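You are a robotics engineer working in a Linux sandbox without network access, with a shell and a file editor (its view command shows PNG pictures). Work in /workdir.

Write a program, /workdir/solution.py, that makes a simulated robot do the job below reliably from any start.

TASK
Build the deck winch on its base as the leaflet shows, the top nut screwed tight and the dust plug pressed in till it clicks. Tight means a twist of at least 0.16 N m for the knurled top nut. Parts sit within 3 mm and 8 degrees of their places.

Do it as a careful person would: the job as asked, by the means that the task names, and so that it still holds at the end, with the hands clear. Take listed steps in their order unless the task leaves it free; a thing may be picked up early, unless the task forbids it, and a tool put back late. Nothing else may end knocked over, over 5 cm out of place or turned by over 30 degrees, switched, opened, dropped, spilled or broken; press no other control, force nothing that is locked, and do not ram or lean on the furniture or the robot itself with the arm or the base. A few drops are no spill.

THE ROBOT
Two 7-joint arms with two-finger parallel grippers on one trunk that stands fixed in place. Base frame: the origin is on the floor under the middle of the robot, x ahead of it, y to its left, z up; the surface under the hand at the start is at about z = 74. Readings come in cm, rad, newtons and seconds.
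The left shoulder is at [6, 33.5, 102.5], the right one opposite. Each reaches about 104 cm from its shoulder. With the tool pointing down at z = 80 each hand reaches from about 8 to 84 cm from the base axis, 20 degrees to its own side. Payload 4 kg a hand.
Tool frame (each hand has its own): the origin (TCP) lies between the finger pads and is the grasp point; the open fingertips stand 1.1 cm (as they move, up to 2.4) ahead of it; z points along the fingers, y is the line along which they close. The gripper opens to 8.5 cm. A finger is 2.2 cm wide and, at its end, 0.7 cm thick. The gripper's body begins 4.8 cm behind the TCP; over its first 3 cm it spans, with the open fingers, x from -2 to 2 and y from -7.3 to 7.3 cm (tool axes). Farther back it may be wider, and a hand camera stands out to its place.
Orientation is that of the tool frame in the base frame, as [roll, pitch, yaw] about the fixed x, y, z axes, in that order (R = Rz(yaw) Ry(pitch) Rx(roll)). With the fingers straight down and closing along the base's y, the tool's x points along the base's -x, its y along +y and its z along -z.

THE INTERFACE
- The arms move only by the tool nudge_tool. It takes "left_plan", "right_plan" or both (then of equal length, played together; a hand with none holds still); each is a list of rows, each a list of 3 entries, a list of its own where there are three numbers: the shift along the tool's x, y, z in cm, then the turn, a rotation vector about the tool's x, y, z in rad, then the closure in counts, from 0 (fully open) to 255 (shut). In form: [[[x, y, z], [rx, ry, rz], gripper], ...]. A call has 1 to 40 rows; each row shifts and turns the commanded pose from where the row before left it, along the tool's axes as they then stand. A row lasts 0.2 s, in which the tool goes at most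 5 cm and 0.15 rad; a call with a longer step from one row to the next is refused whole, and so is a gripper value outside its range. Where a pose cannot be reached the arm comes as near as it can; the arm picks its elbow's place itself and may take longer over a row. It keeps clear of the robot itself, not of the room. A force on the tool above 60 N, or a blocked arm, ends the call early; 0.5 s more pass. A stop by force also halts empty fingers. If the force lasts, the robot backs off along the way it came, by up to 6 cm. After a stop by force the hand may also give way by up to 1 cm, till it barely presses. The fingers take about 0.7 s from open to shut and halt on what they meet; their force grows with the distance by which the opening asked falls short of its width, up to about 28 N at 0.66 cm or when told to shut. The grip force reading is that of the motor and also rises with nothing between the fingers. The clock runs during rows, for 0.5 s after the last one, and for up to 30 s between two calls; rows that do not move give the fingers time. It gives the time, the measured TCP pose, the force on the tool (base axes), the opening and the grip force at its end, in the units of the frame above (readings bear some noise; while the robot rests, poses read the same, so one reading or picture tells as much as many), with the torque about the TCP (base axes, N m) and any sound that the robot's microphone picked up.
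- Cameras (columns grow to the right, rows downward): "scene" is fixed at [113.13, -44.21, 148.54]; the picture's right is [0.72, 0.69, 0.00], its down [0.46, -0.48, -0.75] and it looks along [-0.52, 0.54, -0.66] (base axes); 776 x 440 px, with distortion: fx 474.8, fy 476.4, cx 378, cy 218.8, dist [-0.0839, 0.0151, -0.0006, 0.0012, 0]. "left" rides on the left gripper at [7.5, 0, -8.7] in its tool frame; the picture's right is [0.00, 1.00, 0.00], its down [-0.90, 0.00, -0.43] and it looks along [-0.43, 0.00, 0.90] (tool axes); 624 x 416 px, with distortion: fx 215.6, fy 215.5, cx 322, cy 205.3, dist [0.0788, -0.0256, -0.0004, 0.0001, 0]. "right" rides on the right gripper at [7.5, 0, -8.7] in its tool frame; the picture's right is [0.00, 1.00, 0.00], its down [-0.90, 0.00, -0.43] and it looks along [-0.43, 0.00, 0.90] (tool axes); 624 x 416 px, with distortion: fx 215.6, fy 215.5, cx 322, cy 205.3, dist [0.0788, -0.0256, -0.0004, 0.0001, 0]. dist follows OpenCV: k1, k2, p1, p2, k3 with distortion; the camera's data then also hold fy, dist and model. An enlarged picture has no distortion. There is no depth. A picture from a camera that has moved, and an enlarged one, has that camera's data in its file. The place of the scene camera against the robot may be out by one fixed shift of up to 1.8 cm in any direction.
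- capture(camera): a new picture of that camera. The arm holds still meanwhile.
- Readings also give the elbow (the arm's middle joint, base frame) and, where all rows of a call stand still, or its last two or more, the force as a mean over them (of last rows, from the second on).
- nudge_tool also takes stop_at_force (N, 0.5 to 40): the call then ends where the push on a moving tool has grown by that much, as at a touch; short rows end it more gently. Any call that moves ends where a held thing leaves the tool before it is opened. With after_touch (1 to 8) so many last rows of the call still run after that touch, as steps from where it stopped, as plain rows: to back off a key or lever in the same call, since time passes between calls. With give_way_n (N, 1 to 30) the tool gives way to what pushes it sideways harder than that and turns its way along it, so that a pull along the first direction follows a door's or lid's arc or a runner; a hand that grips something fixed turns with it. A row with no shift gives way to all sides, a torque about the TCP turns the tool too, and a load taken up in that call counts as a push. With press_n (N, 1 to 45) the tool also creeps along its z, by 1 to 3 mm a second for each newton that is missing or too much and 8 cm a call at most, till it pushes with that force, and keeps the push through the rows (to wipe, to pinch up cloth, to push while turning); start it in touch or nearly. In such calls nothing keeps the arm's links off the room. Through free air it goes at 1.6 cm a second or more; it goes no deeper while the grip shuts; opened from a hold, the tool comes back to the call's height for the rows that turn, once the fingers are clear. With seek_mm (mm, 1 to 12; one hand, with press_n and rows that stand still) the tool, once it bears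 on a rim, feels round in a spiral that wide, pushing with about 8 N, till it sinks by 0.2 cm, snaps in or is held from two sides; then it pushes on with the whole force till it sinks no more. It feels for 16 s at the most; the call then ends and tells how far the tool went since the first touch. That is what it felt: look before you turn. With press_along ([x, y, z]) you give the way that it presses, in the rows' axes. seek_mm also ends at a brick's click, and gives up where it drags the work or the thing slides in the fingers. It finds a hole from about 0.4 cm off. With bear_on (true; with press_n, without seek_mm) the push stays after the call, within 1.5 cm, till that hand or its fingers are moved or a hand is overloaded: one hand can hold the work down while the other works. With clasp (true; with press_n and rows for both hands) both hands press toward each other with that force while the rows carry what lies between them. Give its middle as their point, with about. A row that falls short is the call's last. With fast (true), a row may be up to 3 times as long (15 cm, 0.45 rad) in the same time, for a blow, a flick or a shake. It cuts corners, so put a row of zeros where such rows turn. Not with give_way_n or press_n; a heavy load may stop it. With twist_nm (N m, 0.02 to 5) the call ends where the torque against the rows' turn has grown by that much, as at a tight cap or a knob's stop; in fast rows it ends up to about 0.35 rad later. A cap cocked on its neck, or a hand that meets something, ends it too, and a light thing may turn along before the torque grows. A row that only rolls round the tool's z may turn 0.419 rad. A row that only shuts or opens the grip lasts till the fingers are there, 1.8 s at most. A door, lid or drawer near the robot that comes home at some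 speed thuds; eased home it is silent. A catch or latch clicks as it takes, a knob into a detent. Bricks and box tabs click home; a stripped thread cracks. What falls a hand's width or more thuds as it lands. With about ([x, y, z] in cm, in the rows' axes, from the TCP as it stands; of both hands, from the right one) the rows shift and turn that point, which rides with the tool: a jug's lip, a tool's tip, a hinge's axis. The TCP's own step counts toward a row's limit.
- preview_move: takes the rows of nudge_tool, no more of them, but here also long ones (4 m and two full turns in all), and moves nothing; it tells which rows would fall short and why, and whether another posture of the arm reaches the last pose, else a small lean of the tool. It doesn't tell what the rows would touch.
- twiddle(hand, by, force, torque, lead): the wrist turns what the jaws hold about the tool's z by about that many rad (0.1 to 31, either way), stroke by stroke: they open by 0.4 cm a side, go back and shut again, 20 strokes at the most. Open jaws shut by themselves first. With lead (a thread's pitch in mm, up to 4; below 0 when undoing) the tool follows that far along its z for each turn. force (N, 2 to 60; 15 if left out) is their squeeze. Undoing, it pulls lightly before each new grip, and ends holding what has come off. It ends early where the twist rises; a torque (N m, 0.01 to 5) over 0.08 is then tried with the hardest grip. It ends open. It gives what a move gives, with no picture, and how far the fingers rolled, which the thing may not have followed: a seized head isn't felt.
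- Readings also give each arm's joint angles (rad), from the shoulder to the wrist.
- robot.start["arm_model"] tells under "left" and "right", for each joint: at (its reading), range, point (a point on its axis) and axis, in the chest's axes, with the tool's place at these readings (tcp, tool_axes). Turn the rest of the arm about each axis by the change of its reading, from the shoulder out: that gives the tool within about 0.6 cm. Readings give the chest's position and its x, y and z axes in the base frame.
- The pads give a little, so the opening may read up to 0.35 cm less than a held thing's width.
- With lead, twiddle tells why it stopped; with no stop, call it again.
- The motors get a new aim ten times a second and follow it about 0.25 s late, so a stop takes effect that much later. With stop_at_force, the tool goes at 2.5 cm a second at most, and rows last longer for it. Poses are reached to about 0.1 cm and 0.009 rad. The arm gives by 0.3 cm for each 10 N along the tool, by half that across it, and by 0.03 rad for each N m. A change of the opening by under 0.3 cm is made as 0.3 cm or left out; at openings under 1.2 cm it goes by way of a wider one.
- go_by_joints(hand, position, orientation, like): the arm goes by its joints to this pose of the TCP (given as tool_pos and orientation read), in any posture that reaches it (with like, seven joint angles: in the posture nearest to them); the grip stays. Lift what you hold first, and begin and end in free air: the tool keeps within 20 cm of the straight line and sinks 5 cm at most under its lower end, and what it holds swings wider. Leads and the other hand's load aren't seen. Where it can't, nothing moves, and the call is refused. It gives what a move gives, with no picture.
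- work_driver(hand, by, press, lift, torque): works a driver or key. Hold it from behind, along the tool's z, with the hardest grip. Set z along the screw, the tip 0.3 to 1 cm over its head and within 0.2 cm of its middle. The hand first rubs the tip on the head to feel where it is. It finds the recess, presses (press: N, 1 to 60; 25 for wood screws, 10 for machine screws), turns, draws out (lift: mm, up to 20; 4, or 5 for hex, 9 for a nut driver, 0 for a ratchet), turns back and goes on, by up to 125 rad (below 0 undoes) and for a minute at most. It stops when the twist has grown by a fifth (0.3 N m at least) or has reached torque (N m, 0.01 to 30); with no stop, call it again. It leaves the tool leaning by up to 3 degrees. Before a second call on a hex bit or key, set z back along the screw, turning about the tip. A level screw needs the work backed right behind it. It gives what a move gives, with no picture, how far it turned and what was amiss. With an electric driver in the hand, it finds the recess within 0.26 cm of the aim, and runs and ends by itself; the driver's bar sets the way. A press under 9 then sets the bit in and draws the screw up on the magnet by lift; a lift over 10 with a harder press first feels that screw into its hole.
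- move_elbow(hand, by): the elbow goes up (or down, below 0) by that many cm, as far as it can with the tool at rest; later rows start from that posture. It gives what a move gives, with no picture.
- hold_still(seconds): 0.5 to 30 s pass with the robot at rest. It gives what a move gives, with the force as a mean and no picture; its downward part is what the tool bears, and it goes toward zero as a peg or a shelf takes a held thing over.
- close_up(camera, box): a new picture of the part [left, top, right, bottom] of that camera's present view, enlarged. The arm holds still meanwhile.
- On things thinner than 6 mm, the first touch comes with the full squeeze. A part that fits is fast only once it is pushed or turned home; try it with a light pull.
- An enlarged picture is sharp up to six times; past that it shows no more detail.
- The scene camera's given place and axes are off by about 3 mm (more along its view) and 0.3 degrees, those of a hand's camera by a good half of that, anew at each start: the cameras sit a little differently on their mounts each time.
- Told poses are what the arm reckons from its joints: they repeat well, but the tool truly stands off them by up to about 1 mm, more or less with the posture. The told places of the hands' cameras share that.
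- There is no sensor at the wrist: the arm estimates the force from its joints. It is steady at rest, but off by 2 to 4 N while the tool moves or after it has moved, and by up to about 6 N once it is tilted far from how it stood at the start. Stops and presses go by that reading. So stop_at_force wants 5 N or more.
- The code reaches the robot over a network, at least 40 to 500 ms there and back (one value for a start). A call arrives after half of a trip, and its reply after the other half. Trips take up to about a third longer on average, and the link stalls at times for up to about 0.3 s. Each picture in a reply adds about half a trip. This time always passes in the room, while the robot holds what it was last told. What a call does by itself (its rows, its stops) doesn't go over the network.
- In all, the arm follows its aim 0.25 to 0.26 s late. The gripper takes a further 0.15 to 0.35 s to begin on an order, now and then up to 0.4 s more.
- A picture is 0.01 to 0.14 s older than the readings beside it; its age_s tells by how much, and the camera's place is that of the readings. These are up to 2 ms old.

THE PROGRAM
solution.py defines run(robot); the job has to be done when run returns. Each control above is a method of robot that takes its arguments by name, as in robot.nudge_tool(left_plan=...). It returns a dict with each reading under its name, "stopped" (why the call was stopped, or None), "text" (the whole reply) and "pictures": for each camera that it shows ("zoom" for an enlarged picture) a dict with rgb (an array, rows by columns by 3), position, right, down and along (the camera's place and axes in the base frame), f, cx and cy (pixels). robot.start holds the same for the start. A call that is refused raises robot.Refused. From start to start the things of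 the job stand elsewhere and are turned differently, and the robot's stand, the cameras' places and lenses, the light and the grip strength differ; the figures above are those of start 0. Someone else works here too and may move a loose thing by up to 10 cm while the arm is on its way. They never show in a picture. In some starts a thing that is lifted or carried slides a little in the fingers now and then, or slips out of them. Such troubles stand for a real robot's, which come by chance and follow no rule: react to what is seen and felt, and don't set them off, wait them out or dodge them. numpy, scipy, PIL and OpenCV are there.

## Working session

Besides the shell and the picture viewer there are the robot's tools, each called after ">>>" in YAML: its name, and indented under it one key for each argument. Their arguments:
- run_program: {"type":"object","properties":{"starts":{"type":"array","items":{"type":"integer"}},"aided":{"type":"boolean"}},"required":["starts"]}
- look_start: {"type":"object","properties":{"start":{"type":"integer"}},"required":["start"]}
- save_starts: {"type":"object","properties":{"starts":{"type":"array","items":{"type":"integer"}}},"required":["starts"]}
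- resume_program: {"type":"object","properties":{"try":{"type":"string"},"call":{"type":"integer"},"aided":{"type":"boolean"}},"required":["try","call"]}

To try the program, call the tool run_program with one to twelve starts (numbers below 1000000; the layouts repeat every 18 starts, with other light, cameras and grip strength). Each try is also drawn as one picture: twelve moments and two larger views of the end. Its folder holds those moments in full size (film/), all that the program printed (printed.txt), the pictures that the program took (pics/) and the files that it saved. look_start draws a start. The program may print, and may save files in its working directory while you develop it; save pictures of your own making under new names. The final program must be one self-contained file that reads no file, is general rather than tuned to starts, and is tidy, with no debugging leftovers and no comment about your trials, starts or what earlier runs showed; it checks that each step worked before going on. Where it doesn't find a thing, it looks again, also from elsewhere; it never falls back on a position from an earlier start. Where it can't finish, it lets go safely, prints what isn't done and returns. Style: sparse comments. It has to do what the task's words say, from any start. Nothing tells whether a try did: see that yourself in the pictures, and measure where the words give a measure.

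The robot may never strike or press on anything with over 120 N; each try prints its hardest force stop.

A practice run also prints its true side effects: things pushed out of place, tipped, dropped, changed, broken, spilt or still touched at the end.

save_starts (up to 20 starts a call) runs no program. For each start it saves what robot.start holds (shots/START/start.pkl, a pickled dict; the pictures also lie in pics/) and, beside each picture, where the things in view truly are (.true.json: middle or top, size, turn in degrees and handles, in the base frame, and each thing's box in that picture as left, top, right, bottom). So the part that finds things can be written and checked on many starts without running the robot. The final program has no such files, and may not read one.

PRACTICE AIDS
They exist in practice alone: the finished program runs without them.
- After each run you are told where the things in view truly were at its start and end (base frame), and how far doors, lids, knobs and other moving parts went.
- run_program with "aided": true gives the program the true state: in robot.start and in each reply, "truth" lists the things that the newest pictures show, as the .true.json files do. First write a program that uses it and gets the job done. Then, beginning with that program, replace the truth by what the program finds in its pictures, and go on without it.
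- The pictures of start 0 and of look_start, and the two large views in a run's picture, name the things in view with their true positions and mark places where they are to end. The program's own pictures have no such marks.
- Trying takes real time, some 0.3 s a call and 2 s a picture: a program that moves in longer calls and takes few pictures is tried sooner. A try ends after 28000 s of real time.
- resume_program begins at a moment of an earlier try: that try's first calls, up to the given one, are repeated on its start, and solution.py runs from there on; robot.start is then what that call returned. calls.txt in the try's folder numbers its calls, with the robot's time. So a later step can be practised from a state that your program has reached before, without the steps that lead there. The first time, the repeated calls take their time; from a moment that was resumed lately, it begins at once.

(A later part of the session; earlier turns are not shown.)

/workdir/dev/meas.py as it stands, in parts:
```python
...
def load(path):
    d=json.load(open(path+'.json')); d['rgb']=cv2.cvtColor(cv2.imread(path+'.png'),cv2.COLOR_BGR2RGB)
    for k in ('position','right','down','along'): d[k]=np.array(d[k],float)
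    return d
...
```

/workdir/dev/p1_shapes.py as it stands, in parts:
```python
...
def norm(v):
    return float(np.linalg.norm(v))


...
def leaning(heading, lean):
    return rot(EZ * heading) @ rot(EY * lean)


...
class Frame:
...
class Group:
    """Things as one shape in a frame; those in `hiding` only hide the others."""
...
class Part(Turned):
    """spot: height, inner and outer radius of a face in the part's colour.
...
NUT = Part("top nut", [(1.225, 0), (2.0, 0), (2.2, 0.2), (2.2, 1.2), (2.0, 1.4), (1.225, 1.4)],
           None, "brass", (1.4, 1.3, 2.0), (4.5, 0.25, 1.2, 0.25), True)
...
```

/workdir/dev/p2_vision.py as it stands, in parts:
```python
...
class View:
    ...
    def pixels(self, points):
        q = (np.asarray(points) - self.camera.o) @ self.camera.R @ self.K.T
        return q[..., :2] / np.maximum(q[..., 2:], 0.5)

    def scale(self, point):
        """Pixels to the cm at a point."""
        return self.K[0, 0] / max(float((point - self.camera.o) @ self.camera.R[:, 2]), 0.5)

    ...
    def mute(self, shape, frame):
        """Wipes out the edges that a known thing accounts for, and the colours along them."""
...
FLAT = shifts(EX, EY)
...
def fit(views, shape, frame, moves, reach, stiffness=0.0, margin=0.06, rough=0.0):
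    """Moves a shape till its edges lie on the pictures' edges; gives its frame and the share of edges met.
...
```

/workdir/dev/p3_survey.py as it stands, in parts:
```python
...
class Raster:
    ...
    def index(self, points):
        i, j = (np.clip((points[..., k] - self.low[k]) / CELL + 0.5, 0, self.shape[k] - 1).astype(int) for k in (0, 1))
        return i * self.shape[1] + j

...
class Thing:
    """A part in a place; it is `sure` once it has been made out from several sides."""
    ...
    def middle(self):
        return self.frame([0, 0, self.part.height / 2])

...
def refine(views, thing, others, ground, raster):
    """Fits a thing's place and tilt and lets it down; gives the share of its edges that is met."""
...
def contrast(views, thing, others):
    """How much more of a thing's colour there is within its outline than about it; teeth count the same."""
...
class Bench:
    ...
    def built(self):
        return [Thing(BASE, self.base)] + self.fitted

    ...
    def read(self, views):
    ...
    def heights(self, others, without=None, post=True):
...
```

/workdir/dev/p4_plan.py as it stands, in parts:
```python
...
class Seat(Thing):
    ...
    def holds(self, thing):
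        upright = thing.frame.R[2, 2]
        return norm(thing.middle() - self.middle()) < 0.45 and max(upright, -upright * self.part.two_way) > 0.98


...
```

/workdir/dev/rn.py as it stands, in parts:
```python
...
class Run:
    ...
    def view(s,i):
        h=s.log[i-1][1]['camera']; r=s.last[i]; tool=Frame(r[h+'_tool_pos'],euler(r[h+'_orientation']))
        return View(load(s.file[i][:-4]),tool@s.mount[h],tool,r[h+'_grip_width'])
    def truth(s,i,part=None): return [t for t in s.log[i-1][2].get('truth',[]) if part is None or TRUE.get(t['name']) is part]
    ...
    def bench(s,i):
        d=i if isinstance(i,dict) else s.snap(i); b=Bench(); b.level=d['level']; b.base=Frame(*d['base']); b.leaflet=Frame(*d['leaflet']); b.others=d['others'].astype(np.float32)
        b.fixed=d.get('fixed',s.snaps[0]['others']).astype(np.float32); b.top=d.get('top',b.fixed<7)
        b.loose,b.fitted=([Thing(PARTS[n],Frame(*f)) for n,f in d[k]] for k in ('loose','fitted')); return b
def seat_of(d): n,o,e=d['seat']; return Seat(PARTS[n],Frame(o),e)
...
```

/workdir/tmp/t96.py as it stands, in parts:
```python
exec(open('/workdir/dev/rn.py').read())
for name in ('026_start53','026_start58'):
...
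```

```bash
cd /workdir; cat dev/p2_vision.py; sed -n 60,178p dev/p1_shapes.py
```

```text
# ---------------------------------------------------------------- pictures

BINS = 12


class View:
    """A picture without distortion, with its camera's frame and the hand that it shows."""

    def __init__(self, picture, camera, tool=None, width=OPEN):
        self.camera, self.tool, self.width = camera, tool, width
        self.K = np.array([[picture["f"], 0, picture["cx"]], [0, picture.get("fy", picture["f"]), picture["cy"]],
                           [0, 0, 1.0]])
        rgb = np.asarray(picture["rgb"], np.float32)[..., :3]
        self.valid = np.ones(rgb.shape[:2], np.float32)
        if picture.get("dist") is not None:
            dist = np.array(picture["dist"], float)
            rgb, self.valid = cv2.undistort(rgb, self.K, dist), cv2.undistort(self.valid, self.K, dist)
        self.valid = cv2.erode((self.valid > 0.99).astype(np.float32), np.ones((5, 5)), borderValue=0)
        self.rgb = cv2.GaussianBlur(rgb, (0, 0), 0.8)
        root = np.sqrt(self.rgb + 10)
        self.slopes = [cv2.Sobel(root, -1, *d, ksize=3, scale=1 / 8) for d in ((1, 0), (0, 1))]
        self.grain = float(np.median(np.linalg.norm(self.slopes[0], axis=2)[self.valid > 0]))
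        self.masks = {}

    def pixels(self, points):
        q = (np.asarray(points) - self.camera.o) @ self.camera.R @ self.K.T
        return q[..., :2] / np.maximum(q[..., 2:], 0.5)

    def scale(self, point):
        """Pixels to the cm at a point."""
        return self.K[0, 0] / max(float((point - self.camera.o) @ self.camera.R[:, 2]), 0.5)

    @staticmethod
    def read(image, uv):
        flat = np.clip(uv, -9, 9999).astype(np.float32).reshape(len(uv), -1, 2)
        return cv2.remap(image, flat, None, cv2.INTER_LINEAR).reshape(uv.shape[:-1] + image.shape[2:])

    def sees(self, points, margin=0.06):
        seen = self.read(self.valid, self.pixels(points)) > 0.99
        if self.tool is not None:
            local = self.tool.inverse()
            start, boxes = local(points)[:, None], hand_boxes(self.width)[:-2]
            ray = local(self.camera.o) - start + 1e-9
            a, b = (boxes[:, 0] - margin - start) / ray, (boxes[:, 1] + margin - start) / ray
            seen &= ~(np.maximum(np.minimum(a, b).max(2), 0) < np.minimum(np.maximum(a, b).min(2), 1)).any(1)
        return seen

    def blank(self, points):
        """Leaves out what lies behind a convex thing."""
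        points = points[(points - self.camera.o) @ self.camera.R[:, 2] > 2]
        if len(points) > 2:
            cv2.fillConvexPoly(self.valid, cv2.convexHull(np.clip(self.pixels(points), -9e3, 9e3).astype(np.int32)), 0)
            self.masks = {}

    def mask(self, name):
        """Where the picture has a kind of colour, judged against the green bench top."""
        if not self.masks:
            r, g, b = np.moveaxis(self.rgb + 6, 2, 0)
            green = (g > 1.13 * r) & (g > 0.93 * b) & (self.valid > 0)
            top = np.median(self.rgb[green] + 6, 0) if green.mean() > 0.02 else np.array([100, 138, 124])
            red, blue, light = np.log(r / g * top[1] / top[0]), np.log(b / g * top[1] / top[2]), g / top[1]
            bench = (red < 0.15) & (red > -0.25) & (abs(blue) < 0.16) & (light > 0.45) & (light < 1.6)
            free = self.valid.copy()
            for box in [] if self.tool is None else hand_boxes(self.width)[:-2] + [[-0.25], [0.25]]:
                corners = self.pixels(self.tool(list(itertools.product(*box.T))))
                cv2.fillConvexPoly(free, cv2.convexHull(np.clip(corners, -3e3, 3e3).astype(np.int32)), 0)
            kinds = {"bench": bench, "bare": ~bench & (blue > -0.08), "red": red > 0.95,
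                     "black": (light < 0.62) & (blue > -0.07) & (red < 0.6) & ~bench,
                     "white": ~bench & (light > 0.9) & (blue > -0.02) & (red < 0.6),
                     "brass": (red < 0.95) & ((blue < -0.3) | (blue < -0.12) & (g > 235))}
            self.masks = {kind: found & (free > 0) for kind, found in dict(kinds, free=True).items()}
        return self.masks[name].astype(np.float32)

    def mute(self, shape, frame):
        """Wipes out the edges that a known thing accounts for, and the colours along them."""
        points, tangents = shape.edges(frame.inverse()(self.camera.o))
        strokes = self.pixels(frame(points[:, None] + tangents[:, None] * [[-0.15], [0.15]]))
        known = np.zeros(self.valid.shape, np.uint8)
        cv2.polylines(known, np.round(np.clip(strokes, -9e3, 9e3)).astype(np.int32), False, 1, 5)
        self.mask("free")
        for image in self.slopes + list(self.masks.values()):
            image[known > 0] = 0

    def nearness(self, blur, colour):
        """Pictures one under the other: how near each pixel is to an edge, for several directions; then a colour."""
        gx, gy = self.slopes
        floor = 1000 * (0.03 + self.grain)
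        edges = cv2.Canny(np.int16(1000 * gx), np.int16(1000 * gy), floor, 1.5 * floor, L2gradient=True) > 0
        angle = np.arctan2(2 * (gx * gy).sum(2), (gx * gx - gy * gy).sum(2)) / 2 + math.pi / 2
        fields = []
        for direction in np.arange(BINS) * math.pi / BINS:
            along = edges & (np.cos(2 * (angle - direction)) > 0.8) & (self.valid > 0)
            near = np.exp(-0.5 * (cv2.distanceTransform(np.uint8(~along), cv2.DIST_L2, 3) / blur) ** 2)
            fields.append(near - 0.5 * cv2.GaussianBlur(near, (0, 0), 4 * blur))
        near = cv2.GaussianBlur(self.mask(colour), (0, 0), blur / 2)
        return np.concatenate(fields + [near - 0.7 * cv2.GaussianBlur(near, (0, 0), 5 * blur)])

    def profiles(self, points, tangents, reach):
        """Normals of the model's edges, and offsets and strengths of the picture's edges along them."""
        uv = self.pixels(points)
        along = self.pixels(points + 0.01 * tangents) - uv
        along /= np.linalg.norm(along, axis=1, keepdims=True) + 1e-12
        normal = along[:, ::-1] * [1, -1]
        offsets = np.arange(-reach - 1, reach + 2.0)
        at = uv[:, None] + normal[:, None] * offsets[:, None]
        gx, gy = (self.read(s, at) for s in self.slopes)
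        across, askew = (np.linalg.norm(gx * d[:, None, :1] + gy * d[:, None, 1:], axis=2) for d in (normal, along))
        a, b, c = across[:, :-2], across[:, 1:-1], across[:, 2:]
        clear = np.maximum(b - 1.5 * askew[:, 1:-1] - self.grain, 0)
        strength = (b > a) * (b >= c) * clear / (clear + 0.06) * (self.read(self.valid, at[:, 1:-1]) > 0.99)
        return normal, offsets[1:-1] + np.clip((a - c) / (2 * (a - 2 * b + c) - 1e-9), -0.5, 0.5), strength


def shifts(*directions):
    return [(np.array(d, float), ZERO) for d in directions]


FLAT = shifts(EX, EY)
SPIN = [(ZERO, EZ * 0.2)]


def turns(frame, pivot, *axes):
    return [(np.cross(0.2 * axis, frame.o - pivot), 0.2 * axis) for axis in axes]


def best_of(fits):
    return max(fits, key=lambda found: found[1])


def fit(views, shape, frame, moves, reach, stiffness=0.0, margin=0.06, rough=0.0):
    """Moves a shape till its edges lie on the pictures' edges; gives its frame and the share of edges met.

    moves are (shift, turn) pairs; the first two are searched within reach, the rest refined from `rough` off.
    """
    support, total = 0.0, np.zeros(len(moves))
    for coarse in (True, False):
        rows = []
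        for view in views:
            points, tangents = shape.edges(frame.inverse()(view.camera.o))
            points, tangents = frame(points), tangents @ frame.R.T
            seen = view.sees(points, margin) if len(points) else np.zeros(0, bool)
            if seen.sum() < max(12, 0.2 * len(seen)):
                continue
            points, tangents, scale = points[seen], tangents[seen], view.scale(frame.o)
            blur = max(1.2, scale * reach / 14, scale * rough) if coarse else 1.5
            span = int(min(scale * reach * 1.5, 150) + 3 * blur) if coarse else 6
            normal, offset, strength = view.profiles(points, tangents, span)
            gains = [((view.pixels(points + 0.01 * (v + np.cross(w, points - frame.o))) - view.pixels(points))
                      * normal).sum(1) / 0.01 for v, w in moves]
            rows.append((np.stack(gains, 1), offset, strength, blur, span))
        if not rows:
            return frame, 0.0
        step = np.zeros(len(moves))
        if coarse:
            ticks = np.linspace(-reach, reach, 29)
            grid = np.array(list(itertools.product(ticks, ticks)))
            score = -1e-3 * (grid ** 2).sum(1)
            for gain, _, strength, blur, span in rows:
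                gaps = np.arange(2 * span + 1)
                bell = np.exp(-0.5 * ((gaps[:, None] - gaps) / blur) ** 2).astype(np.float32)
                spread = np.minimum(strength @ bell, 1)
                index = np.clip(np.round(gain[:, :2] @ grid.T).astype(int) + span, 0, 2 * span)
                score = score + np.take_along_axis(spread, index, 1).sum(0)
            step[:2] = grid[score.argmax()]
        for share in (1, 1, 0.7, 0.7, 0.4, 0.4, 0.2, 0, 0):
            lhs, rhs, met = np.diag(stiffness + np.full(len(moves), 1.0)), -stiffness * (total + step), []
            for gain, offset, strength, blur, _ in rows:
                miss = offset - (gain @ step)[:, None]
                weight = strength * np.exp(-0.5 * (miss / (1 + share * (1.3 * blur - 1))) ** 2)
                pick = np.arange(len(gain)), weight.argmax(1)
                lhs += (gain.T * weight[pick]) @ gain
                rhs = rhs + (gain.T * weight[pick]) @ miss[pick]
                met.append(weight[pick])
            step += np.linalg.solve(lhs, rhs)
        total += step
        support = float(np.concatenate(met).mean())
        frame = frame.moved(step @ np.array([m[0] for m in moves]), step @ np.array([m[1] for m in moves]))
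    return frame, support
        return np.asarray(points, float) @ self.R.T + self.o

    def __matmul__(self, other):
        return Frame(self(other.o), self.R @ other.R)

    def inverse(self):
        return Frame(-self.R.T @ self.o, self.R.T)

    def moved(self, shift, turn=ZERO):
        return Frame(self.o + shift, rot(turn) @ self.R)


def tool_frame(pose):
    """A pose is (x, y, z, yaw, tilt)."""
    return Frame(pose[:3], attitude(*pose[3:]))


def circle(x, y, z, r, gap=0.09):
    """Points on a level circle, and the tangents there."""
    a = np.linspace(0, 2 * math.pi, int(np.clip(2 * math.pi * r / gap, 24, 120)), endpoint=False)
    return (np.c_[x + r * np.cos(a), y + r * np.sin(a), z + 0 * a], np.c_[-np.sin(a), np.cos(a), 0 * a])


def line(a, b, n):
    a, b = np.array(a, float), np.array(b, float)
    return a + np.linspace(0.06, 0.94, n)[:, None] * (b - a), np.tile((b - a) / norm(b - a), (n, 1))


def joined(edges):
    return np.concatenate([e[0] for e in edges]), np.concatenate([e[1] for e in edges])


class Turned:
    """A turned shape: its outline as (radius, height) and the rims that show as edges."""
    RES = 0.02

    def __init__(self, outline, rims, extra=()):
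        self.outline = np.array(outline, float)
        self.radius, self.height = self.outline.max(0)
        self.rims = joined([circle(0, 0, z, r) for r, z in rims] + list(extra))
        body = np.zeros((int(self.height / self.RES) + 8, int(self.radius / self.RES) + 8), np.uint8)
        both = np.where(self.outline[:, :1] == 0, self.outline - [1, 0], self.outline)
        cv2.fillPoly(body, [np.round(both / self.RES + [0, 3]).astype(np.int32)], 1)
        self.body = cv2.erode(body, np.ones((5, 5), np.uint8))
        skin = [np.linspace(a, b, int(norm(b - a) / 0.15) + 2) for a, b in zip(self.outline, np.roll(self.outline, 1, 0))]
        self.cloud = np.concatenate([circle(0, 0, z, r, 0.15)[0] for r, z in np.concatenate(skin)])

    def hides(self, points, eye):
        rays, size = eye - points, math.hypot(2 * self.radius, self.height)
        rays /= np.linalg.norm(rays, axis=1, keepdims=True)
        nearest = np.maximum(((EZ * self.height / 2 - points) * rays).sum(1) - size / 2, 0)
        steps = nearest[:, None] + np.linspace(0.25, 1, 60) ** 3 * size
        q = points[:, None] + rays[:, None] * steps[..., None]
        i = np.clip(q[..., 2] / self.RES + 3.5, 0, self.body.shape[0] - 1).astype(int)
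        j = np.minimum(np.hypot(q[..., 0], q[..., 1]) / self.RES + 0.5, self.body.shape[1] - 1).astype(int)
        return self.body[i, j].any(1)

    def edges(self, eye):
        edges, far = [self.rims], math.hypot(eye[0], eye[1])
        for (r, z0), (r1, z1) in zip(self.outline, self.outline[1:]):
            if r == r1 and z1 - z0 > 0.6 and 0 < r < far:
                for s in (-1, 1):
                    a = math.atan2(eye[1], eye[0]) + s * math.acos(r / far)
                    x, y = r * math.cos(a), r * math.sin(a)
                    edges.append(line((x, y, z0), (x, y, z1), int(min(z1 - z0, 3) * 7 * far / norm(eye)) + 2))
        points, tangents = joined(edges)
        seen = ~self.hides(points, eye)
        return points[seen], tangents[seen]


class Wires:
    def __init__(self, edges):
        self.all = joined(edges)

    def edges(self, eye):
        return self.all


class Group:
    """Things as one shape in a frame; those in `hiding` only hide the others."""

    def __init__(self, frame, shown, hiding=()):
        self.shown, self.hiding = ([(t.part, frame.inverse() @ t.frame) for t in some] for some in (shown, hiding))

    def edges(self, eye):
        edges = []
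        for shape, frame in self.shown:
            points, tangents = shape.edges(frame.inverse()(eye))
            points, tangents = frame(points), tangents @ frame.R.T
            for other, place in self.shown + self.hiding:
                if place is not frame:
                    seen = ~other.hides(place.inverse()(points), place.inverse()(eye))
                    points, tangents = points[seen], tangents[seen]
            edges.append((points, tangents))
        return joined(edges)


class Part(Turned):
    """spot: height, inner and outer radius of a face in the part's colour.

    grip: the width there, the lowest and highest height of that band, and how low the pads had best reach.
    lying: the leans at which it rests when it has fallen over.
    """

    def __init__(self, name, outline, rims, colour, spot, grip, two_way=False, lying=(90,)):
        super().__init__(outline, rims or [corner for corner in outline if corner[0]])
        self.name, self.colour, self.spot, self.two_way = name, colour, spot, two_way
        self.width, *self.band, self.pad_end = grip
        if self.width / 2 > self.radius:
            self.radius = self.width / 2
            self.cloud = np.concatenate([self.cloud] + [circle(0, 0, z, self.radius)[0] for z in self.band])
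        self.lying, self.size = [lean * DEG for lean in lying], max(self.radius, self.height / 2)


def ring(bore, radius, height, bevel):
    half = [(bore, bevel), (bore + bevel, 0), (radius - bevel, 0), (radius, bevel)]
    return half + [(r, height - z) for r, z in half[::-1]]
```

View /workdir/tmp/a.png

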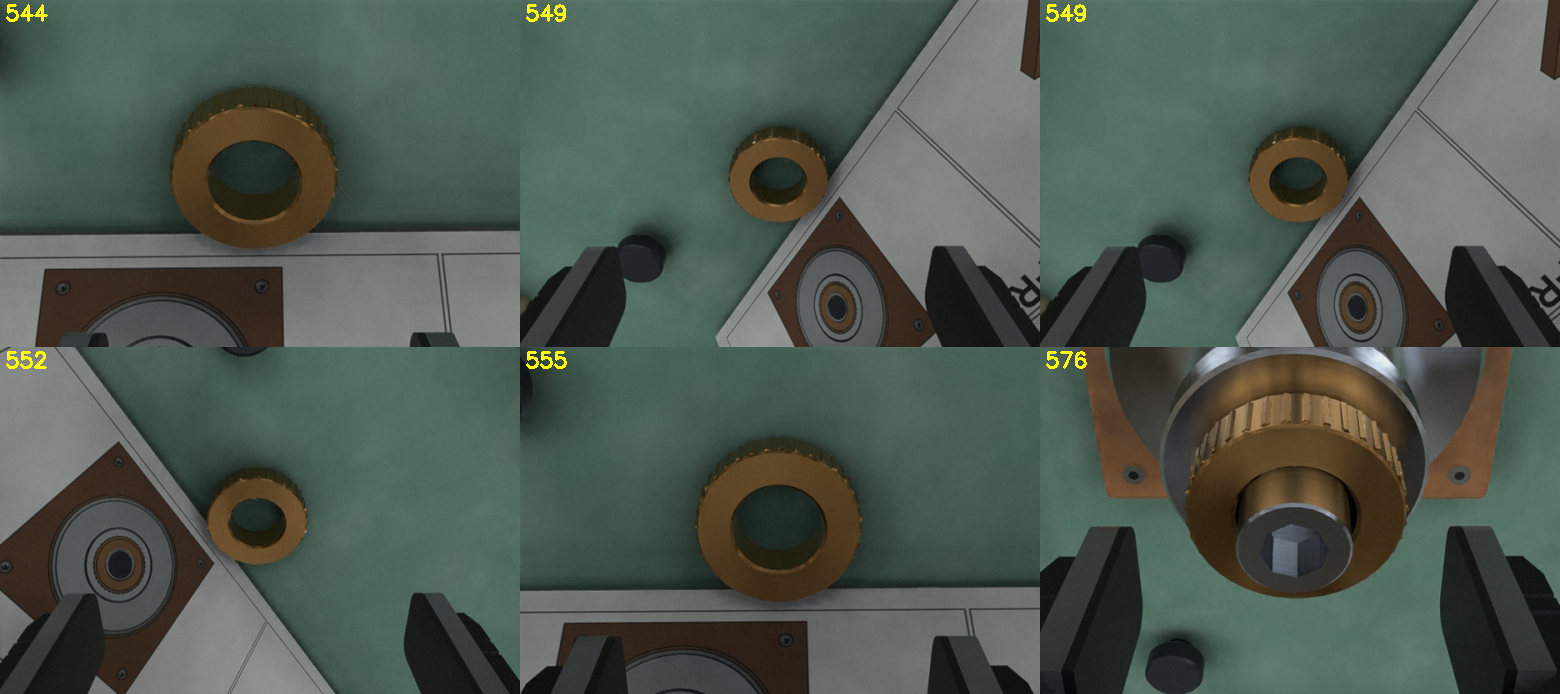

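```bash
cd /workdir; grep -n "" runs/029_start70/notes.txt | sed -n 159,162p | cut -c1-120; cat > tmp/t97.py <<'E'
exec(open('/workdir/dev/rn.py').read())
def crop(R,i,half=3.2):
    v=R.view(i); t=R.truth(i,NUT)[0]; c=np.array(t['centre']); u=v.pixels(c[None])[0]; s=v.scale(c)*half
    im=cv2.imread(R.file[i]); M=np.array([[250/s,0,250-250/s*u[0]],[0,250/s,250-250/s*u[1]]])
    out=cv2.warpAffine(im,M,(500,500),flags=cv2.INTER_CUBIC); cv2.putText(out,'%d tilt %s'%(i,t['tilt']),(5,20),0,0.7,(0,255,255),2); return out
R=Run('029_start70'); near=lambda k:min(R.file,key=lambda i:abs(i-k))
R2=Run('029_start68'); near2=lambda k:min(R2.file,key=lambda i:abs(i-k))
R3=Run('029_start71'); k=[int(l[1:l.index(']')]) for l in R3.notes if 'take top nut' in l][0]; ks=[i for i in R3.file if i>k][:3]
ims=[crop(R,near(506)),crop(R,544),crop(R3,ks[1]),crop(R3,ks[2]),crop(R,576),crop(R2,near2(655))]
cv2.imwrite('tmp/a.png',np.concatenate([np.concatenate(ims[:3],1),np.concatenate(ims[3:],1)]))
E
python3 tmp/t97.py; sed -n 215,223p runs/029_start68/notes.txt | cut -c1-150
```

```text
159:[503] take top nut left [46.83 26.22 74.79] cost 1.26 grip [0.35 0.   2.54] 12.00 pick [90. 12.] put [67.94  7.26 87
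160:[506]  look [0.11 0.17 0.  ] 0.51 0.73
161:[508]  down [-0.02  0.01  0.01 -0.    0.  ] False [-1.3, -0.2, -0.5] deeper 0
162:[509]  shut 4.41 [-0.02  0.01  0.03 -0.    0.  ] [-1.3, -0.3, -0.3]
[639] take top nut left [64.67  3.73 75.64] cost 6.89 grip [1.33 0.   2.54] 24.00 pick [83.8  -1.06] put [68.06 13.31 87.1 ] [90. 24.] direct
[641]  look [-0.05 -0.    0.  ] 2.10 0.37
[643]  down [ 0.07 -0.08  0.04  0.    0.  ] False [0.6, 0.5, 2.6] deeper 0
[644]  shut 4.35 [ 0.04 -0.06 -0.   -0.    0.  ] [0.3, 1.2, -1.4]
[649]  hold [-0.02 -0.01  0.03] -0.95 0.43 0.43
[649]  base [ 0.01  0.07 -0.01] 0.45
[652]  sink [ 0.   -0.08 -0.37] False [3.1, -0.8, -2.8] 4.35
[655]  check [-0.01  0.09 -0.19] 0.35 0.61
[660]  twiddle 0.38 None [67.96 12.01 87.07  0.04  0.  ] None
```

View /workdir/tmp/a.png

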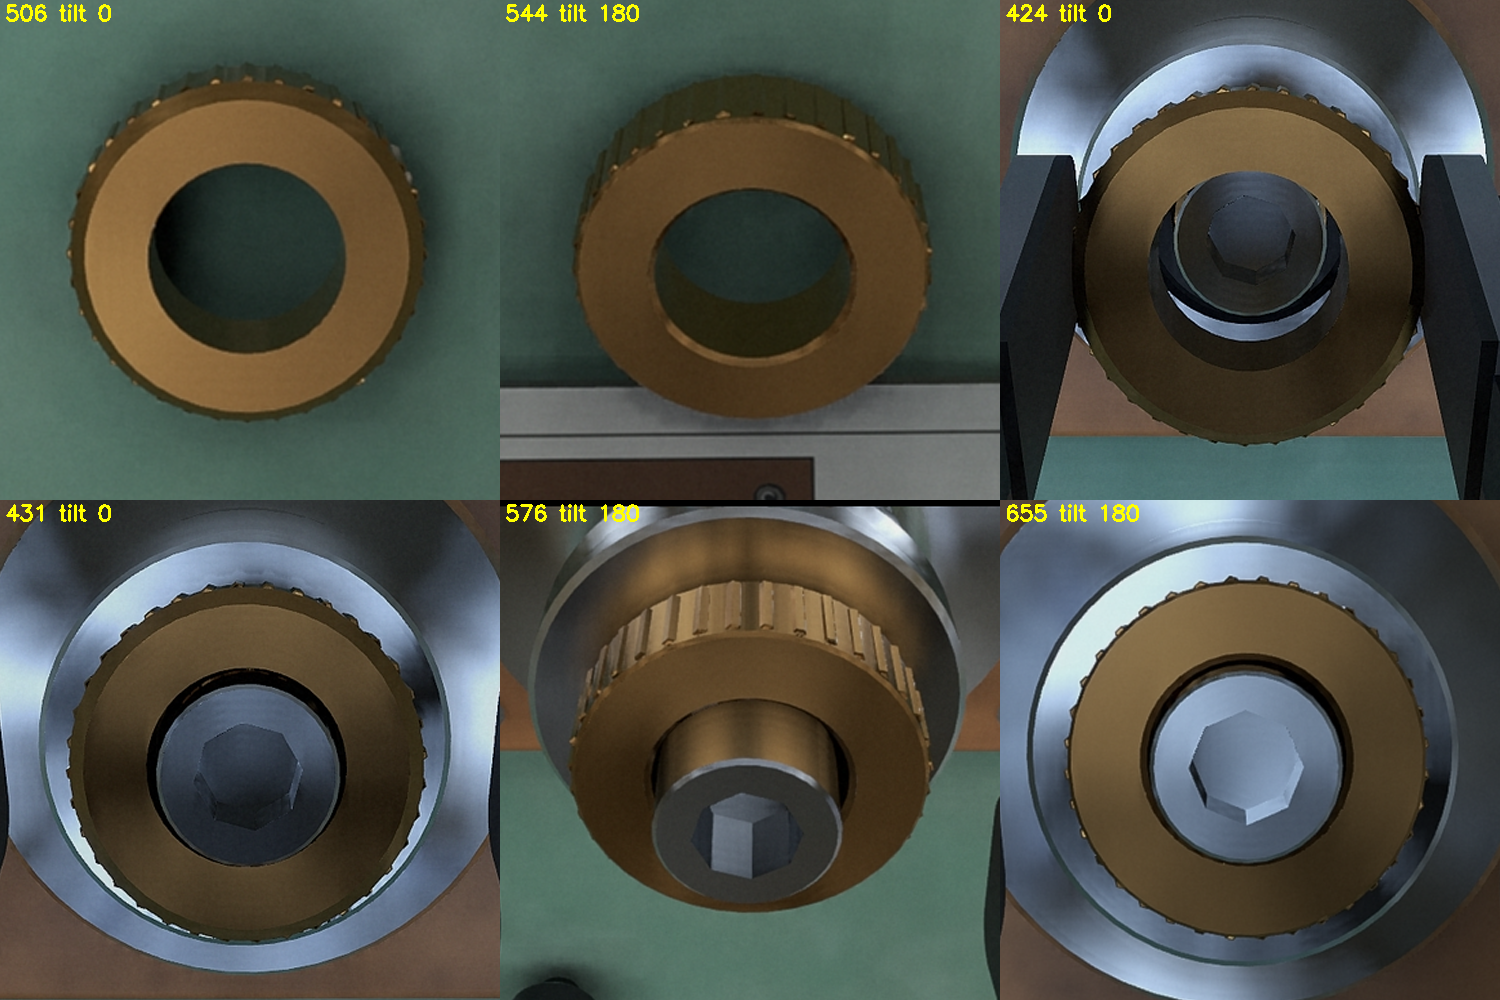

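```bash
cd /workdir; cat > tmp/t98.py <<'E'
import glob,re,numpy as np,collections
np.set_printoptions(precision=2,suppress=True,linewidth=200)
vec=lambda l:np.array(re.findall(r'\[([^\]]*)\]',l)[1].split(),float)
rows=collections.defaultdict(list); looks=collections.defaultdict(list)
for d in sorted(glob.glob('runs/02[4-9]_*')):
    try: L=open(d+'/notes.txt').read().splitlines()
    except: continue
    part=base=None; first=False
    for l in L:
        m=re.match(r'\[\d+\] take (.*?) (left|right) ',l)
        if m: part=m.group(1); base=None; first=True
        elif '  look' in l and first: looks[part].append((float(l.split()[-1]),d[5:])); first=False
        elif '  base' in l: base=vec(l)*(float(l.split()[-1])>0.25)
        elif '  check' in l and base is not None:
            c=vec(l); s=float(l.split(']')[-1].split()[0]); rows[part].append((np.linalg.norm(c),np.linalg.norm(c-base),s,d[5:]+l[:l.index(']')+1])); base=None
for p,r in rows.items():
    a=np.array([x[:3] for x in r]); print(p,len(r),'abs',np.percentile(a[:,0],[50,90,100]),'rel',np.percentile(a[:,1],[50,90,100]),'sup',np.percentile(a[:,2],[0,5,50]))
    print('    ',[(round(x[0],2),round(x[1],2),x[2],x[3]) for x in r if max(x[0],x[1])>0.25 or x[2]<0.25])
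print(sorted(looks['top nut']))
E
python3 tmp/t98.py | cut -c1-900; cat tmp/t94.py; cat tmp/t90.py
```

```text
gear pin 72 abs [0.16 0.24 0.3 ] rel [0.14 0.21 0.28] sup [0.58 0.66 0.74]
     [(np.float64(0.25), np.float64(0.28), 0.68, '025_start36[49]'), (np.float64(0.3), np.float64(0.24), 0.72, '026_start49[125]'), (np.float64(0.27), np.float64(0.28), 0.66, '026_start55[248]'), (np.float64(0.26), np.float64(0.21), 0.76, '026_start58[121]'), (np.float64(0.26), np.float64(0.21), 0.74, '028_start61[96]'), (np.float64(0.27), np.float64(0.27), 0.66, '029_start72[51]')]
gear 64 abs [0.08 0.13 0.3 ] rel [0.06 0.1  0.44] sup [0.14 0.26 0.34]
     [(np.float64(0.3), np.float64(0.44), 0.21, '026_start50[751]'), (np.float64(0.1), np.float64(0.19), 0.14, '026_start54[1684]')]
thrust washer 31 abs [0.07 0.16 0.27] rel [0.05 0.08 0.11] sup [0.53 0.54 0.58]
     [(np.float64(0.27), np.float64(0.08), 0.56, '029_start68[140]')]
roller bearing 61 abs [0.09 0.19 0.43] rel [0.08 0.14 0.4 ] sup [0.2  0.37 0.48]
     [(np.float64(0.16), np.float64(0.2), 0.21, '026_start57[1045]'), (np.float64(0.32), np.float64(0.27), 0.26, '029_start69[721]'), (np.float64(0.43), np.float64(0.4), 0.5, '029_start72[384]'), (np.float64(0.06), np.float64(0.11), 0.2, '029_start73[394]')]
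bearing spacer 31 abs [0.11 0.28 0.5 ] rel [0.08 0.14 0.45] sup [0.21 0.4  0.66]
     [(np.float64(0.3), np.float64(0.36), 0.23, '026_start57[772]'), (np.float64(0.28), np.float64(0.11), 0.66, '029_start68[217]'), (np.float64(0.5), np.float64(0.43), 0.21, '029_start69[449]'), (np.float64(0.44), np.float64(0.45), 0.69, '029_start72[410]')]
drive shaft 32 abs [0.09 0.24 0.35] rel [0.07 0.24 0.35] sup [0.47 0.52 0.65]
     [(np.float64(0.27), np.float64(0.27), 0.55, '026_start55[1632]'), (np.float64(0.35), np.float64(0.35), 0.65, '026_start57[1152]'), (np.float64(0.31), np.float64(0.31), 0.65, '029_start71[352]')]
drum 30 abs [0.1  0.16 0.18] rel [0.09 0.13 0.2 ] sup [0.54 0.58 0.7 ]
     []
top nut 30 abs [0.08 0.17 0.29] rel [0.1  0.19 0.37] sup [0.17 0.33 0.65]
     [(np.float64(0.24), np.float64(0.26), 0.31, '026_start57[1793]'), (np.float64(0.29), np.float64(0.37), 0.17, '029_start70[576]')]
dust plug 29 abs [0.12 0.21 0.26] rel [0.11 0.19 0.27] sup [0.36 0.51 0.68]
     [(np.float64(0.26), np.float64(0.13), 0.73, '025_start40[264]'), (np.float64(0.21), np.float64(0.25), 0.68, '026_start48[699]'), (np.float64(0.12), np.float64(0.27), 0.36, '029_start75[463]')]
[(0.3, '029_start70'), (0.31, '029_start70'), (0.37, '029_start68'), (0.38, '026_start57'), (0.63, '025_start36'), (0.66, '025_start45'), (0.67, '025_start42'), (0.67, '029_start68'), (0.67, '029_start72'), (0.68, '026_start50'), (0.68, '026_start56'), (0.68, '029_start69'), (0.69, '025_start44'), (0.7, '025_start39'), (0.7, '025_start43'), (0.7, '026_start48'), (0.7, '026_start49'), (0.7, '026_start53'), (0.71, '025_start37'), (0.71, '025_start40'), (0.71, '026_start51'), (0.71, '026_start52'), (0.71, '029_start69'), (0.72, '025_start38'), (0.72, '025_start47'), (0.72, '026_start51'), (0.72, '026_start58'), (0.73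, '025_start46'), (0.73, '029_start70'), (0.73, '029_start73'), (0.74, '026_start54'), (0.74, '029_start75'), (0.75, '026_start57'), (0.75, '029_start74'), (0.76, '026_start59'), (0.77, '025_start41'), (0.79, '029_start71')]
"""replay recorded identify calls: run [from to]"""
exec(open('/workdir/dev/rn.py').read())
cv2.setNumThreads(1)
for a in sys.argv[1:]:
    run,calls=a.split(':'); R=Run(run)
    for sn in R.snaps:
        if sn['label']=='identify' and (calls=='' or sn['call'] in eval(calls+',')):
            b=R.bench(sn); seat=seat_of(sn); t0=time.time(); like,t=b.identify([R.view(c) for c in sn['views']],seat,sn['point'])
            true={tuple(x['centre']) for c in sn['views'] for x in R.truth(c,seat.part)}
            err=t and min([norm(t.middle()-np.array(c)) for c in true] or [99])
            print(run[4:],sn['call'],seat.part.name,'%.2f'%like,t and t.middle().round(1),t and tilt_of(t),'err',err and round(err,2),'holds' if t and seat.holds(t) else '','%ds'%(time.time()-t0),flush=True)
"""each part in each resting attitude on a free spot: the whole chain of carries"""
exec(open('/workdir/tmp/t67.py').read().split("if __name__")[0])
def setup(s,i,lean,rng,gap=2.0):
    b=bench(s); b.fixed=b.others.copy(); link=L(pickle.load(open(f'/workdir/shots/{s}/start.pkl','rb'))); arms=[Arm(link,h) for h in SIDE]
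    for a in arms: go(a,b.room(),a.aloft(*PARK)); a.parked=True
    for st in STEPS[:i+1]:
        old=[t for t in b.loose if t.part is st.part][0]; b.loose.remove(old); seat=Seat(st.part,Frame(b.base([0,st.y,st.home])),st.entry-st.home)
        if st is not STEPS[i]: b.fitted.append(seat)
    part=seat.part; R=leaning(rng.uniform(0,6.28),lean*DEG); ground=b.heights(b.others).reshape(b.raster.shape)
    free=cv2.distanceTransform(np.uint8(ground<b.level+0.1),cv2.DIST_L2,5)*CELL
    for n in range(2000):
        k=rng.random(); xy=old.frame.o[:2]*(1-k)+b.base.o[:2]*k+rng.normal(size=2)*(2+n/100)
        if free.take(b.raster.index(np.r_[xy,0][None]))[0]>part.size+gap: break
    t=Thing(part,Frame(np.r_[xy-R[:2,2]*part.height/2,b.level-(part.cloud@R[2]).min()],R),True); b.loose.append(t)
    return b,arms,t,seat
def chain(b,arms,t,seat):
    out=[]; t0=time.time()
    for _ in range(4):
        c=first_carry(arms,b,[t],seat); out.append(desc(c,seat)+('' if c is None else ' put %d'%(c.put[4]/DEG)) if c else 'NONE')
        if c is None or c.seat is seat: break
        t.frame=c.seat.frame
    return ' | '.join(out)+' %ds'%(time.time()-t0)
if __name__=='__main__':
    for i,lean in eval(sys.argv[1]):
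        for seed in eval(sys.argv[2]):
            rng=np.random.default_rng(seed); s=int(rng.integers(18)); b,arms,t,seat=setup(s,i,lean,rng)
            print(seed,'L',s,t.part.name,lean,t.middle()[:2].round(),chain(b,arms,t,seat),flush=True)
```

```bash
cd /workdir; cat > tmp/t99.py <<'E'
"""seat hypothesis: joint support against per-view support"""
exec(open('/workdir/dev/rn.py').read())
cv2.setNumThreads(1)
import collections
res=collections.defaultdict(list)
for d in sorted(glob.glob('runs/02[689]_*'))[int(sys.argv[1])::2]:
    R=Run(d[5:]); n=collections.Counter()
    for sn in R.snaps:
        if sn['label']!='identify': continue
        seat=seat_of(sn)
        if norm(seat.middle()-sn['point'])>9: continue
        true=[x for c in sn['views'] for x in R.truth(c,seat.part)]
        on=any(norm(np.array(x['centre'])-seat.middle())<0.35 for x in true)
        if n[seat.part.name,on]>=3: continue
        n[seat.part.name,on]+=1
        b=R.bench(sn); views=[R.view(c) for c in sn['views']]; built=b.built()
        for v in views: v.mute(Group(b.base,built+b.loose),b.base)
        t=Thing(seat.part,seat.frame,True); s=refine(views,t,built,b.heights(0*b.fixed),b.raster); c=contrast(views,t,built)
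        per=np.mean([fit([v],Group(t.frame,[t],built),t.frame,FLAT,0.2)[1] for v in views])
        res[seat.part.name,on].append((round(s,2),round(float(per),2),round(float(c),2),bool(seat.holds(t)),d[5:8]+d[14:]+':%d'%sn['call']))
pickle.dump(dict(res),open('tmp/t99_%s.pkl'%sys.argv[1],'wb'))
E
(timeout 560 python3 tmp/t99.py 0 & timeout 560 python3 tmp/t99.py 1; wait); python3 - <<'E'
import pickle,collections
res=collections.defaultdict(list)
for i in (0,1):
    for k,v in pickle.load(open('/workdir/tmp/t99_%d.pkl'%i,'rb')).items(): res[k]+=v
for k in sorted(res):
    v=sorted(res[k],key=lambda x:x[1]*(1 if k[1] else -1))
    print(k,len(v),' '.join('(%.2f %.2f %.2f %s %s)'%(a,b,c,'H' if h else '-',n) for a,b,c,h,n in v[:5]))
E
```

```text
('bearing spacer', False) 11 (0.21 0.21 0.08 H 02972:453) (0.22 0.21 0.07 H 02972:567) (0.13 0.15 0.04 H 02972:419) (0.11 0.12 -0.02 H 02657:918) (0.09 0.10 -0.03 H 02657:814)
('bearing spacer', True) 3 (0.19 0.20 0.07 - 02968:227) (0.22 0.21 0.09 - 02968:262) (0.24 0.25 0.16 H 02968:363)
('drive shaft', False) 12 (0.15 0.18 -0.44 H 02970:371) (0.15 0.17 -0.44 H 02649:360) (0.14 0.14 -0.32 H 02657:1093) (0.13 0.13 -0.48 H 02656:382) (0.11 0.13 -0.44 H 02651:1884)
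('drive shaft', True) 7 (0.26 0.27 0.18 H 02657:1210) (0.24 0.28 -0.10 H 02657:1194) (0.31 0.31 0.23 H 02655:1639) (0.31 0.31 0.25 H 02655:1689) (0.30 0.32 -0.25 H 02655:1674)
('drum', False) 7 (0.12 0.12 0.00 H 02972:752) (0.07 0.09 -0.00 H 02650:1246) (0.07 0.08 0.01 H 02652:579) (0.08 0.08 -0.00 H 02652:629) (0.07 0.07 -0.01 H 02650:1195)
('dust plug', False) 5 (0.12 0.16 0.04 H 02650:2002) (0.14 0.16 0.04 H 02650:2288) (0.07 0.09 0.07 H 02650:2144) (0.05 0.06 0.02 - 02974:360) (0.04 0.06 0.03 H 02974:468)
('gear', False) 4 (0.07 0.09 -0.10 - 02970:147) (0.05 0.07 -0.06 - 02648:181) (0.04 0.07 -0.12 H 02655:1292) (0.05 0.06 -0.10 - 02648:252)
('gear', True) 6 (0.22 0.16 0.80 H 02654:1729) (0.18 0.18 0.81 H 02654:1694) (0.18 0.19 0.70 H 02650:795) (0.23 0.23 0.49 H 02654:1743) (0.22 0.25 0.44 H 02650:819)
('gear pin', False) 41 (0.08 0.16 0.00 H 02659:87) (0.13 0.13 0.00 - 02861:80) (0.12 0.12 0.00 H 02867:114) (0.10 0.11 0.00 H 02650:79) (0.07 0.10 0.00 - 02860:141)
('gear pin', True) 2 (0.36 0.23 0.47 H 02972:60) (0.40 0.29 0.37 H 02649:134)
('roller bearing', False) 9 (0.34 0.39 0.32 - 02972:392) (0.12 0.19 0.00 - 02648:335) (0.12 0.19 0.00 - 02657:581) (0.12 0.19 0.00 - 02969:359) (0.12 0.18 0.00 - 02657:687)
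('thrust washer', False) 3 (0.16 0.21 -0.00 - 02972:216) (0.16 0.19 -0.01 H 02972:224) (0.12 0.12 0.00 - 02972:201)
('top nut', False) 3 (0.30 0.29 0.29 H 02970:611) (0.12 0.13 0.01 H 02968:625) (0.11 0.11 0.05 - 02968:619)
('top nut', True) 1 (0.53 0.51 0.43 H 02659:483)
```

```bash
cd /workdir; sed -i 's/^        for v in views: v.mute.*$/        u=Thing(seat.part,seat.frame,True); u.frame,su=fit(views,Group(u.frame,[u],built),u.frame,FLAT+shifts(EZ),0.3); cu=contrast(views,u,built)/; /t=Thing(seat.part,seat.frame,True); s=refine/d; /per=np.mean/d; s/append((round(s,2),.*bool(seat.holds(t))/append((round(float(su*cu),2),su,cu,bool(seat.holds(u))/' tmp/t99.py; (timeout 560 python3 tmp/t99.py 0 & timeout 560 python3 tmp/t99.py 1; wait); python3 - <<'E'
import pickle,collections
res=collections.defaultdict(list)
for i in (0,1):
    for k,v in pickle.load(open('/workdir/tmp/t99_%d.pkl'%i,'rb')).items(): res[k]+=v
for k in sorted(res):
    v=sorted(res[k],key=lambda x:x[1]*(1 if k[1] else -1))
    print(k,len(v),' '.join('(%.2f %.2f %.2f %s %s)'%(a,b,c,'H' if h else '-',n) for a,b,c,h,n in v[:6]))
E
```

```text
('bearing spacer', False) 11 (0.20 0.41 0.49 H 02972:419) (0.13 0.34 0.38 H 02972:567) (0.13 0.34 0.38 H 02972:453) (0.05 0.26 0.18 H 02657:779) (-0.00 0.26 -0.01 H 02973:201) (-0.00 0.26 -0.01 H 02973:305)
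('bearing spacer', True) 3 (0.39 0.62 0.62 H 02968:227) (0.43 0.66 0.65 H 02968:363) (0.45 0.67 0.67 H 02968:262)
('drive shaft', False) 12 (-0.23 0.39 -0.58 H 02648:560) (-0.22 0.39 -0.56 H 02659:369) (-0.07 0.36 -0.19 H 02657:1093) (-0.20 0.36 -0.57 H 02651:1884) (-0.21 0.36 -0.58 H 02971:295) (-0.20 0.35 -0.57 H 02970:371)
('drive shaft', True) 7 (0.15 0.50 0.30 H 02971:360) (-0.02 0.54 -0.03 H 02655:1674) (0.18 0.58 0.32 H 02657:1194) (0.18 0.61 0.30 H 02655:1689) (0.19 0.62 0.30 H 02655:1639) (0.25 0.64 0.40 H 02657:1210)
('drum', False) 7 (0.01 0.13 0.05 H 02650:1246) (0.01 0.12 0.07 H 02650:1379) (0.01 0.12 0.05 H 02650:1195) (0.01 0.12 0.06 H 02972:752) (0.01 0.11 0.07 H 02652:629) (0.01 0.10 0.07 H 02652:491)
('dust plug', False) 5 (0.01 0.26 0.03 H 02650:2002) (0.01 0.26 0.04 H 02650:2288) (0.01 0.25 0.04 H 02974:360) (0.01 0.23 0.06 H 02650:2144) (-0.00 0.22 -0.00 H 02974:468)
('gear', False) 4 (-0.00 0.14 -0.00 H 02648:181) (0.00 0.14 0.01 H 02648:252) (-0.00 0.13 -0.00 H 02655:1292) (-0.01 0.13 -0.09 H 02970:147)
('gear', True) 6 (-0.02 0.26 -0.07 H 02650:819) (0.21 0.28 0.73 H 02650:795) (0.25 0.31 0.81 H 02654:1694) (0.16 0.32 0.51 H 02654:1743) (0.26 0.35 0.75 H 02650:760) (0.29 0.36 0.81 H 02654:1729)
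('gear pin', False) 41 (0.00 0.37 0.00 - 02659:79) (0.00 0.35 0.00 H 02650:323) (0.00 0.33 0.00 H 02654:519) (0.00 0.33 0.00 H 02862:156) (0.00 0.33 0.00 H 02654:330) (0.00 0.32 0.00 H 02650:409)
('gear pin', True) 2 (0.33 0.57 0.57 H 02972:60) (0.43 0.69 0.63 H 02649:134)
('roller bearing', False) 9 (0.25 0.47 0.53 - 02972:392) (0.05 0.24 0.22 H 02969:729) (0.00 0.20 0.00 H 02648:483) (-0.00 0.19 -0.00 H 02648:428) (-0.00 0.16 -0.00 H 02657:687) (-0.00 0.16 -0.00 H 02657:581)
('thrust washer', False) 3 (0.00 0.20 0.00 - 02972:216) (-0.00 0.19 -0.01 H 02972:224) (0.00 0.14 0.01 - 02972:201)
('top nut', False) 3 (0.12 0.26 0.44 H 02970:611) (0.07 0.22 0.30 - 02968:625) (0.00 0.13 0.00 H 02968:619)
('top nut', True) 1 (0.45 0.63 0.71 H 02659:483)
```

```bash
cd /workdir; cat > tmp/t100.py <<'E'
"""nut geometry and which way up"""
exec(open('/workdir/dev/rn.py').read())
cv2.setNumThreads(1)
import re
cases=[]
for name in ('029_start70','029_start68','026_start57','026_start59','029_start69','026_start51','029_start71','029_start74'):
    R=Run(name); n=0
    for l in R.notes:
        pass
    calls=[int(R.notes[i+1][1:R.notes[i+1].index(']')]) for i,l in enumerate(R.notes[:-1]) if 'take top nut' in l and 'look' in R.notes[i+1]]
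    calls+=[c for sn in R.snaps if sn['label']=='identify' and sn['seat'][0]=='top nut' for c in sn['views'] if any(norm((np.array(x['centre'])-sn['point'])[:2])<6 for x in R.truth(c,NUT))][:6]
    for c in calls:
        for x in R.truth(c,NUT):
            if x['tilt'] in (0,180,179,1) and x['centre'][2]<76: cases.append((name[2]+name[-2:]+':%d'%c,R.view(c),np.array(x['centre']),x['tilt']>90))
print([(c[0],c[3]) for c in cases])
def sup(P,v,c,flip):
    R_=leaning(0,math.pi*flip); f=Frame(c-R_[:,2]*0.7,R_); return fit([v],P,f,FLAT,0.5)[1]
for name,rims in eval(sys.argv[1]).items():
    b,o=rims[0],rims[1]
    P=Part('n',[(b,0),(o,0),(2.2,2.2-o),(2.2,1.2),(2.0,1.4),(1.225,1.4),(1.225,b-1.225)],rims[2],'brass',(1.4,1.3,2.0),(4.5,.25,1.2,.25))
    print(name,'flipped:',' '.join('%.2f/%.2f'%(sup(P,v,c,1),sup(P,v,c,0)) for n,v,c,f in cases if f))
    print(name,'upright:',' '.join('%.2f/%.2f'%(sup(P,v,c,0),sup(P,v,c,1)) for n,v,c,f in cases if not f))
E
python3 tmp/t100.py "{'a':(1.33,2.15,None),'b':(1.30,2.15,None),'c':(1.33,2.18,None),'d':(1.33,2.12,None),'e':(1.36,2.15,None)}"
```

```text
[('970:506', False), ('970:544', True), ('970:555', True), ('970:546', True), ('970:549', True), ('970:552', True), ('968:575', False), ('657:1740', False), ('657:1778', True), ('659:439', False), ('969:1036', False), ('969:1073', False), ('651:1927', False), ('651:1965', False), ('971:416', False), ('974:286', False)]
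a flipped: 0.62/0.33 0.58/0.32 0.56/0.37 0.65/0.36 0.62/0.38 0.65/0.37
a upright: 0.74/0.34 0.70/0.33 0.73/0.34 0.78/0.48 0.75/0.33 0.74/0.33 0.73/0.34 0.75/0.34 0.80/0.47 0.78/0.36
b flipped: 0.66/0.34 0.65/0.33 0.60/0.37 0.67/0.37 0.67/0.38 0.69/0.36
b upright: 0.75/0.35 0.69/0.36 0.72/0.38 0.79/0.48 0.74/0.37 0.73/0.37 0.73/0.37 0.75/0.36 0.79/0.47 0.77/0.39
c flipped: 0.58/0.34 0.55/0.31 0.55/0.37 0.68/0.40 0.61/0.40 0.58/0.34
c upright: 0.70/0.39 0.71/0.40 0.70/0.41 0.78/0.49 0.76/0.37 0.75/0.37 0.73/0.38 0.71/0.38 0.78/0.45 0.77/0.40
d flipped: 0.54/0.33 0.50/0.32 0.48/0.37 0.61/0.34 0.57/0.36 0.51/0.37
d upright: 0.74/0.36 0.72/0.31 0.75/0.30 0.78/0.44 0.78/0.31 0.76/0.32 0.76/0.32 0.75/0.38 0.80/0.44 0.80/0.32
e flipped: 0.55/0.31 0.50/0.32 0.49/0.36 0.60/0.37 0.58/0.39 0.53/0.36
e upright: 0.74/0.33 0.69/0.33 0.72/0.28 0.78/0.47 0.74/0.33 0.72/0.32 0.72/0.33 0.74/0.34 0.79/0.46 0.76/0.34
```

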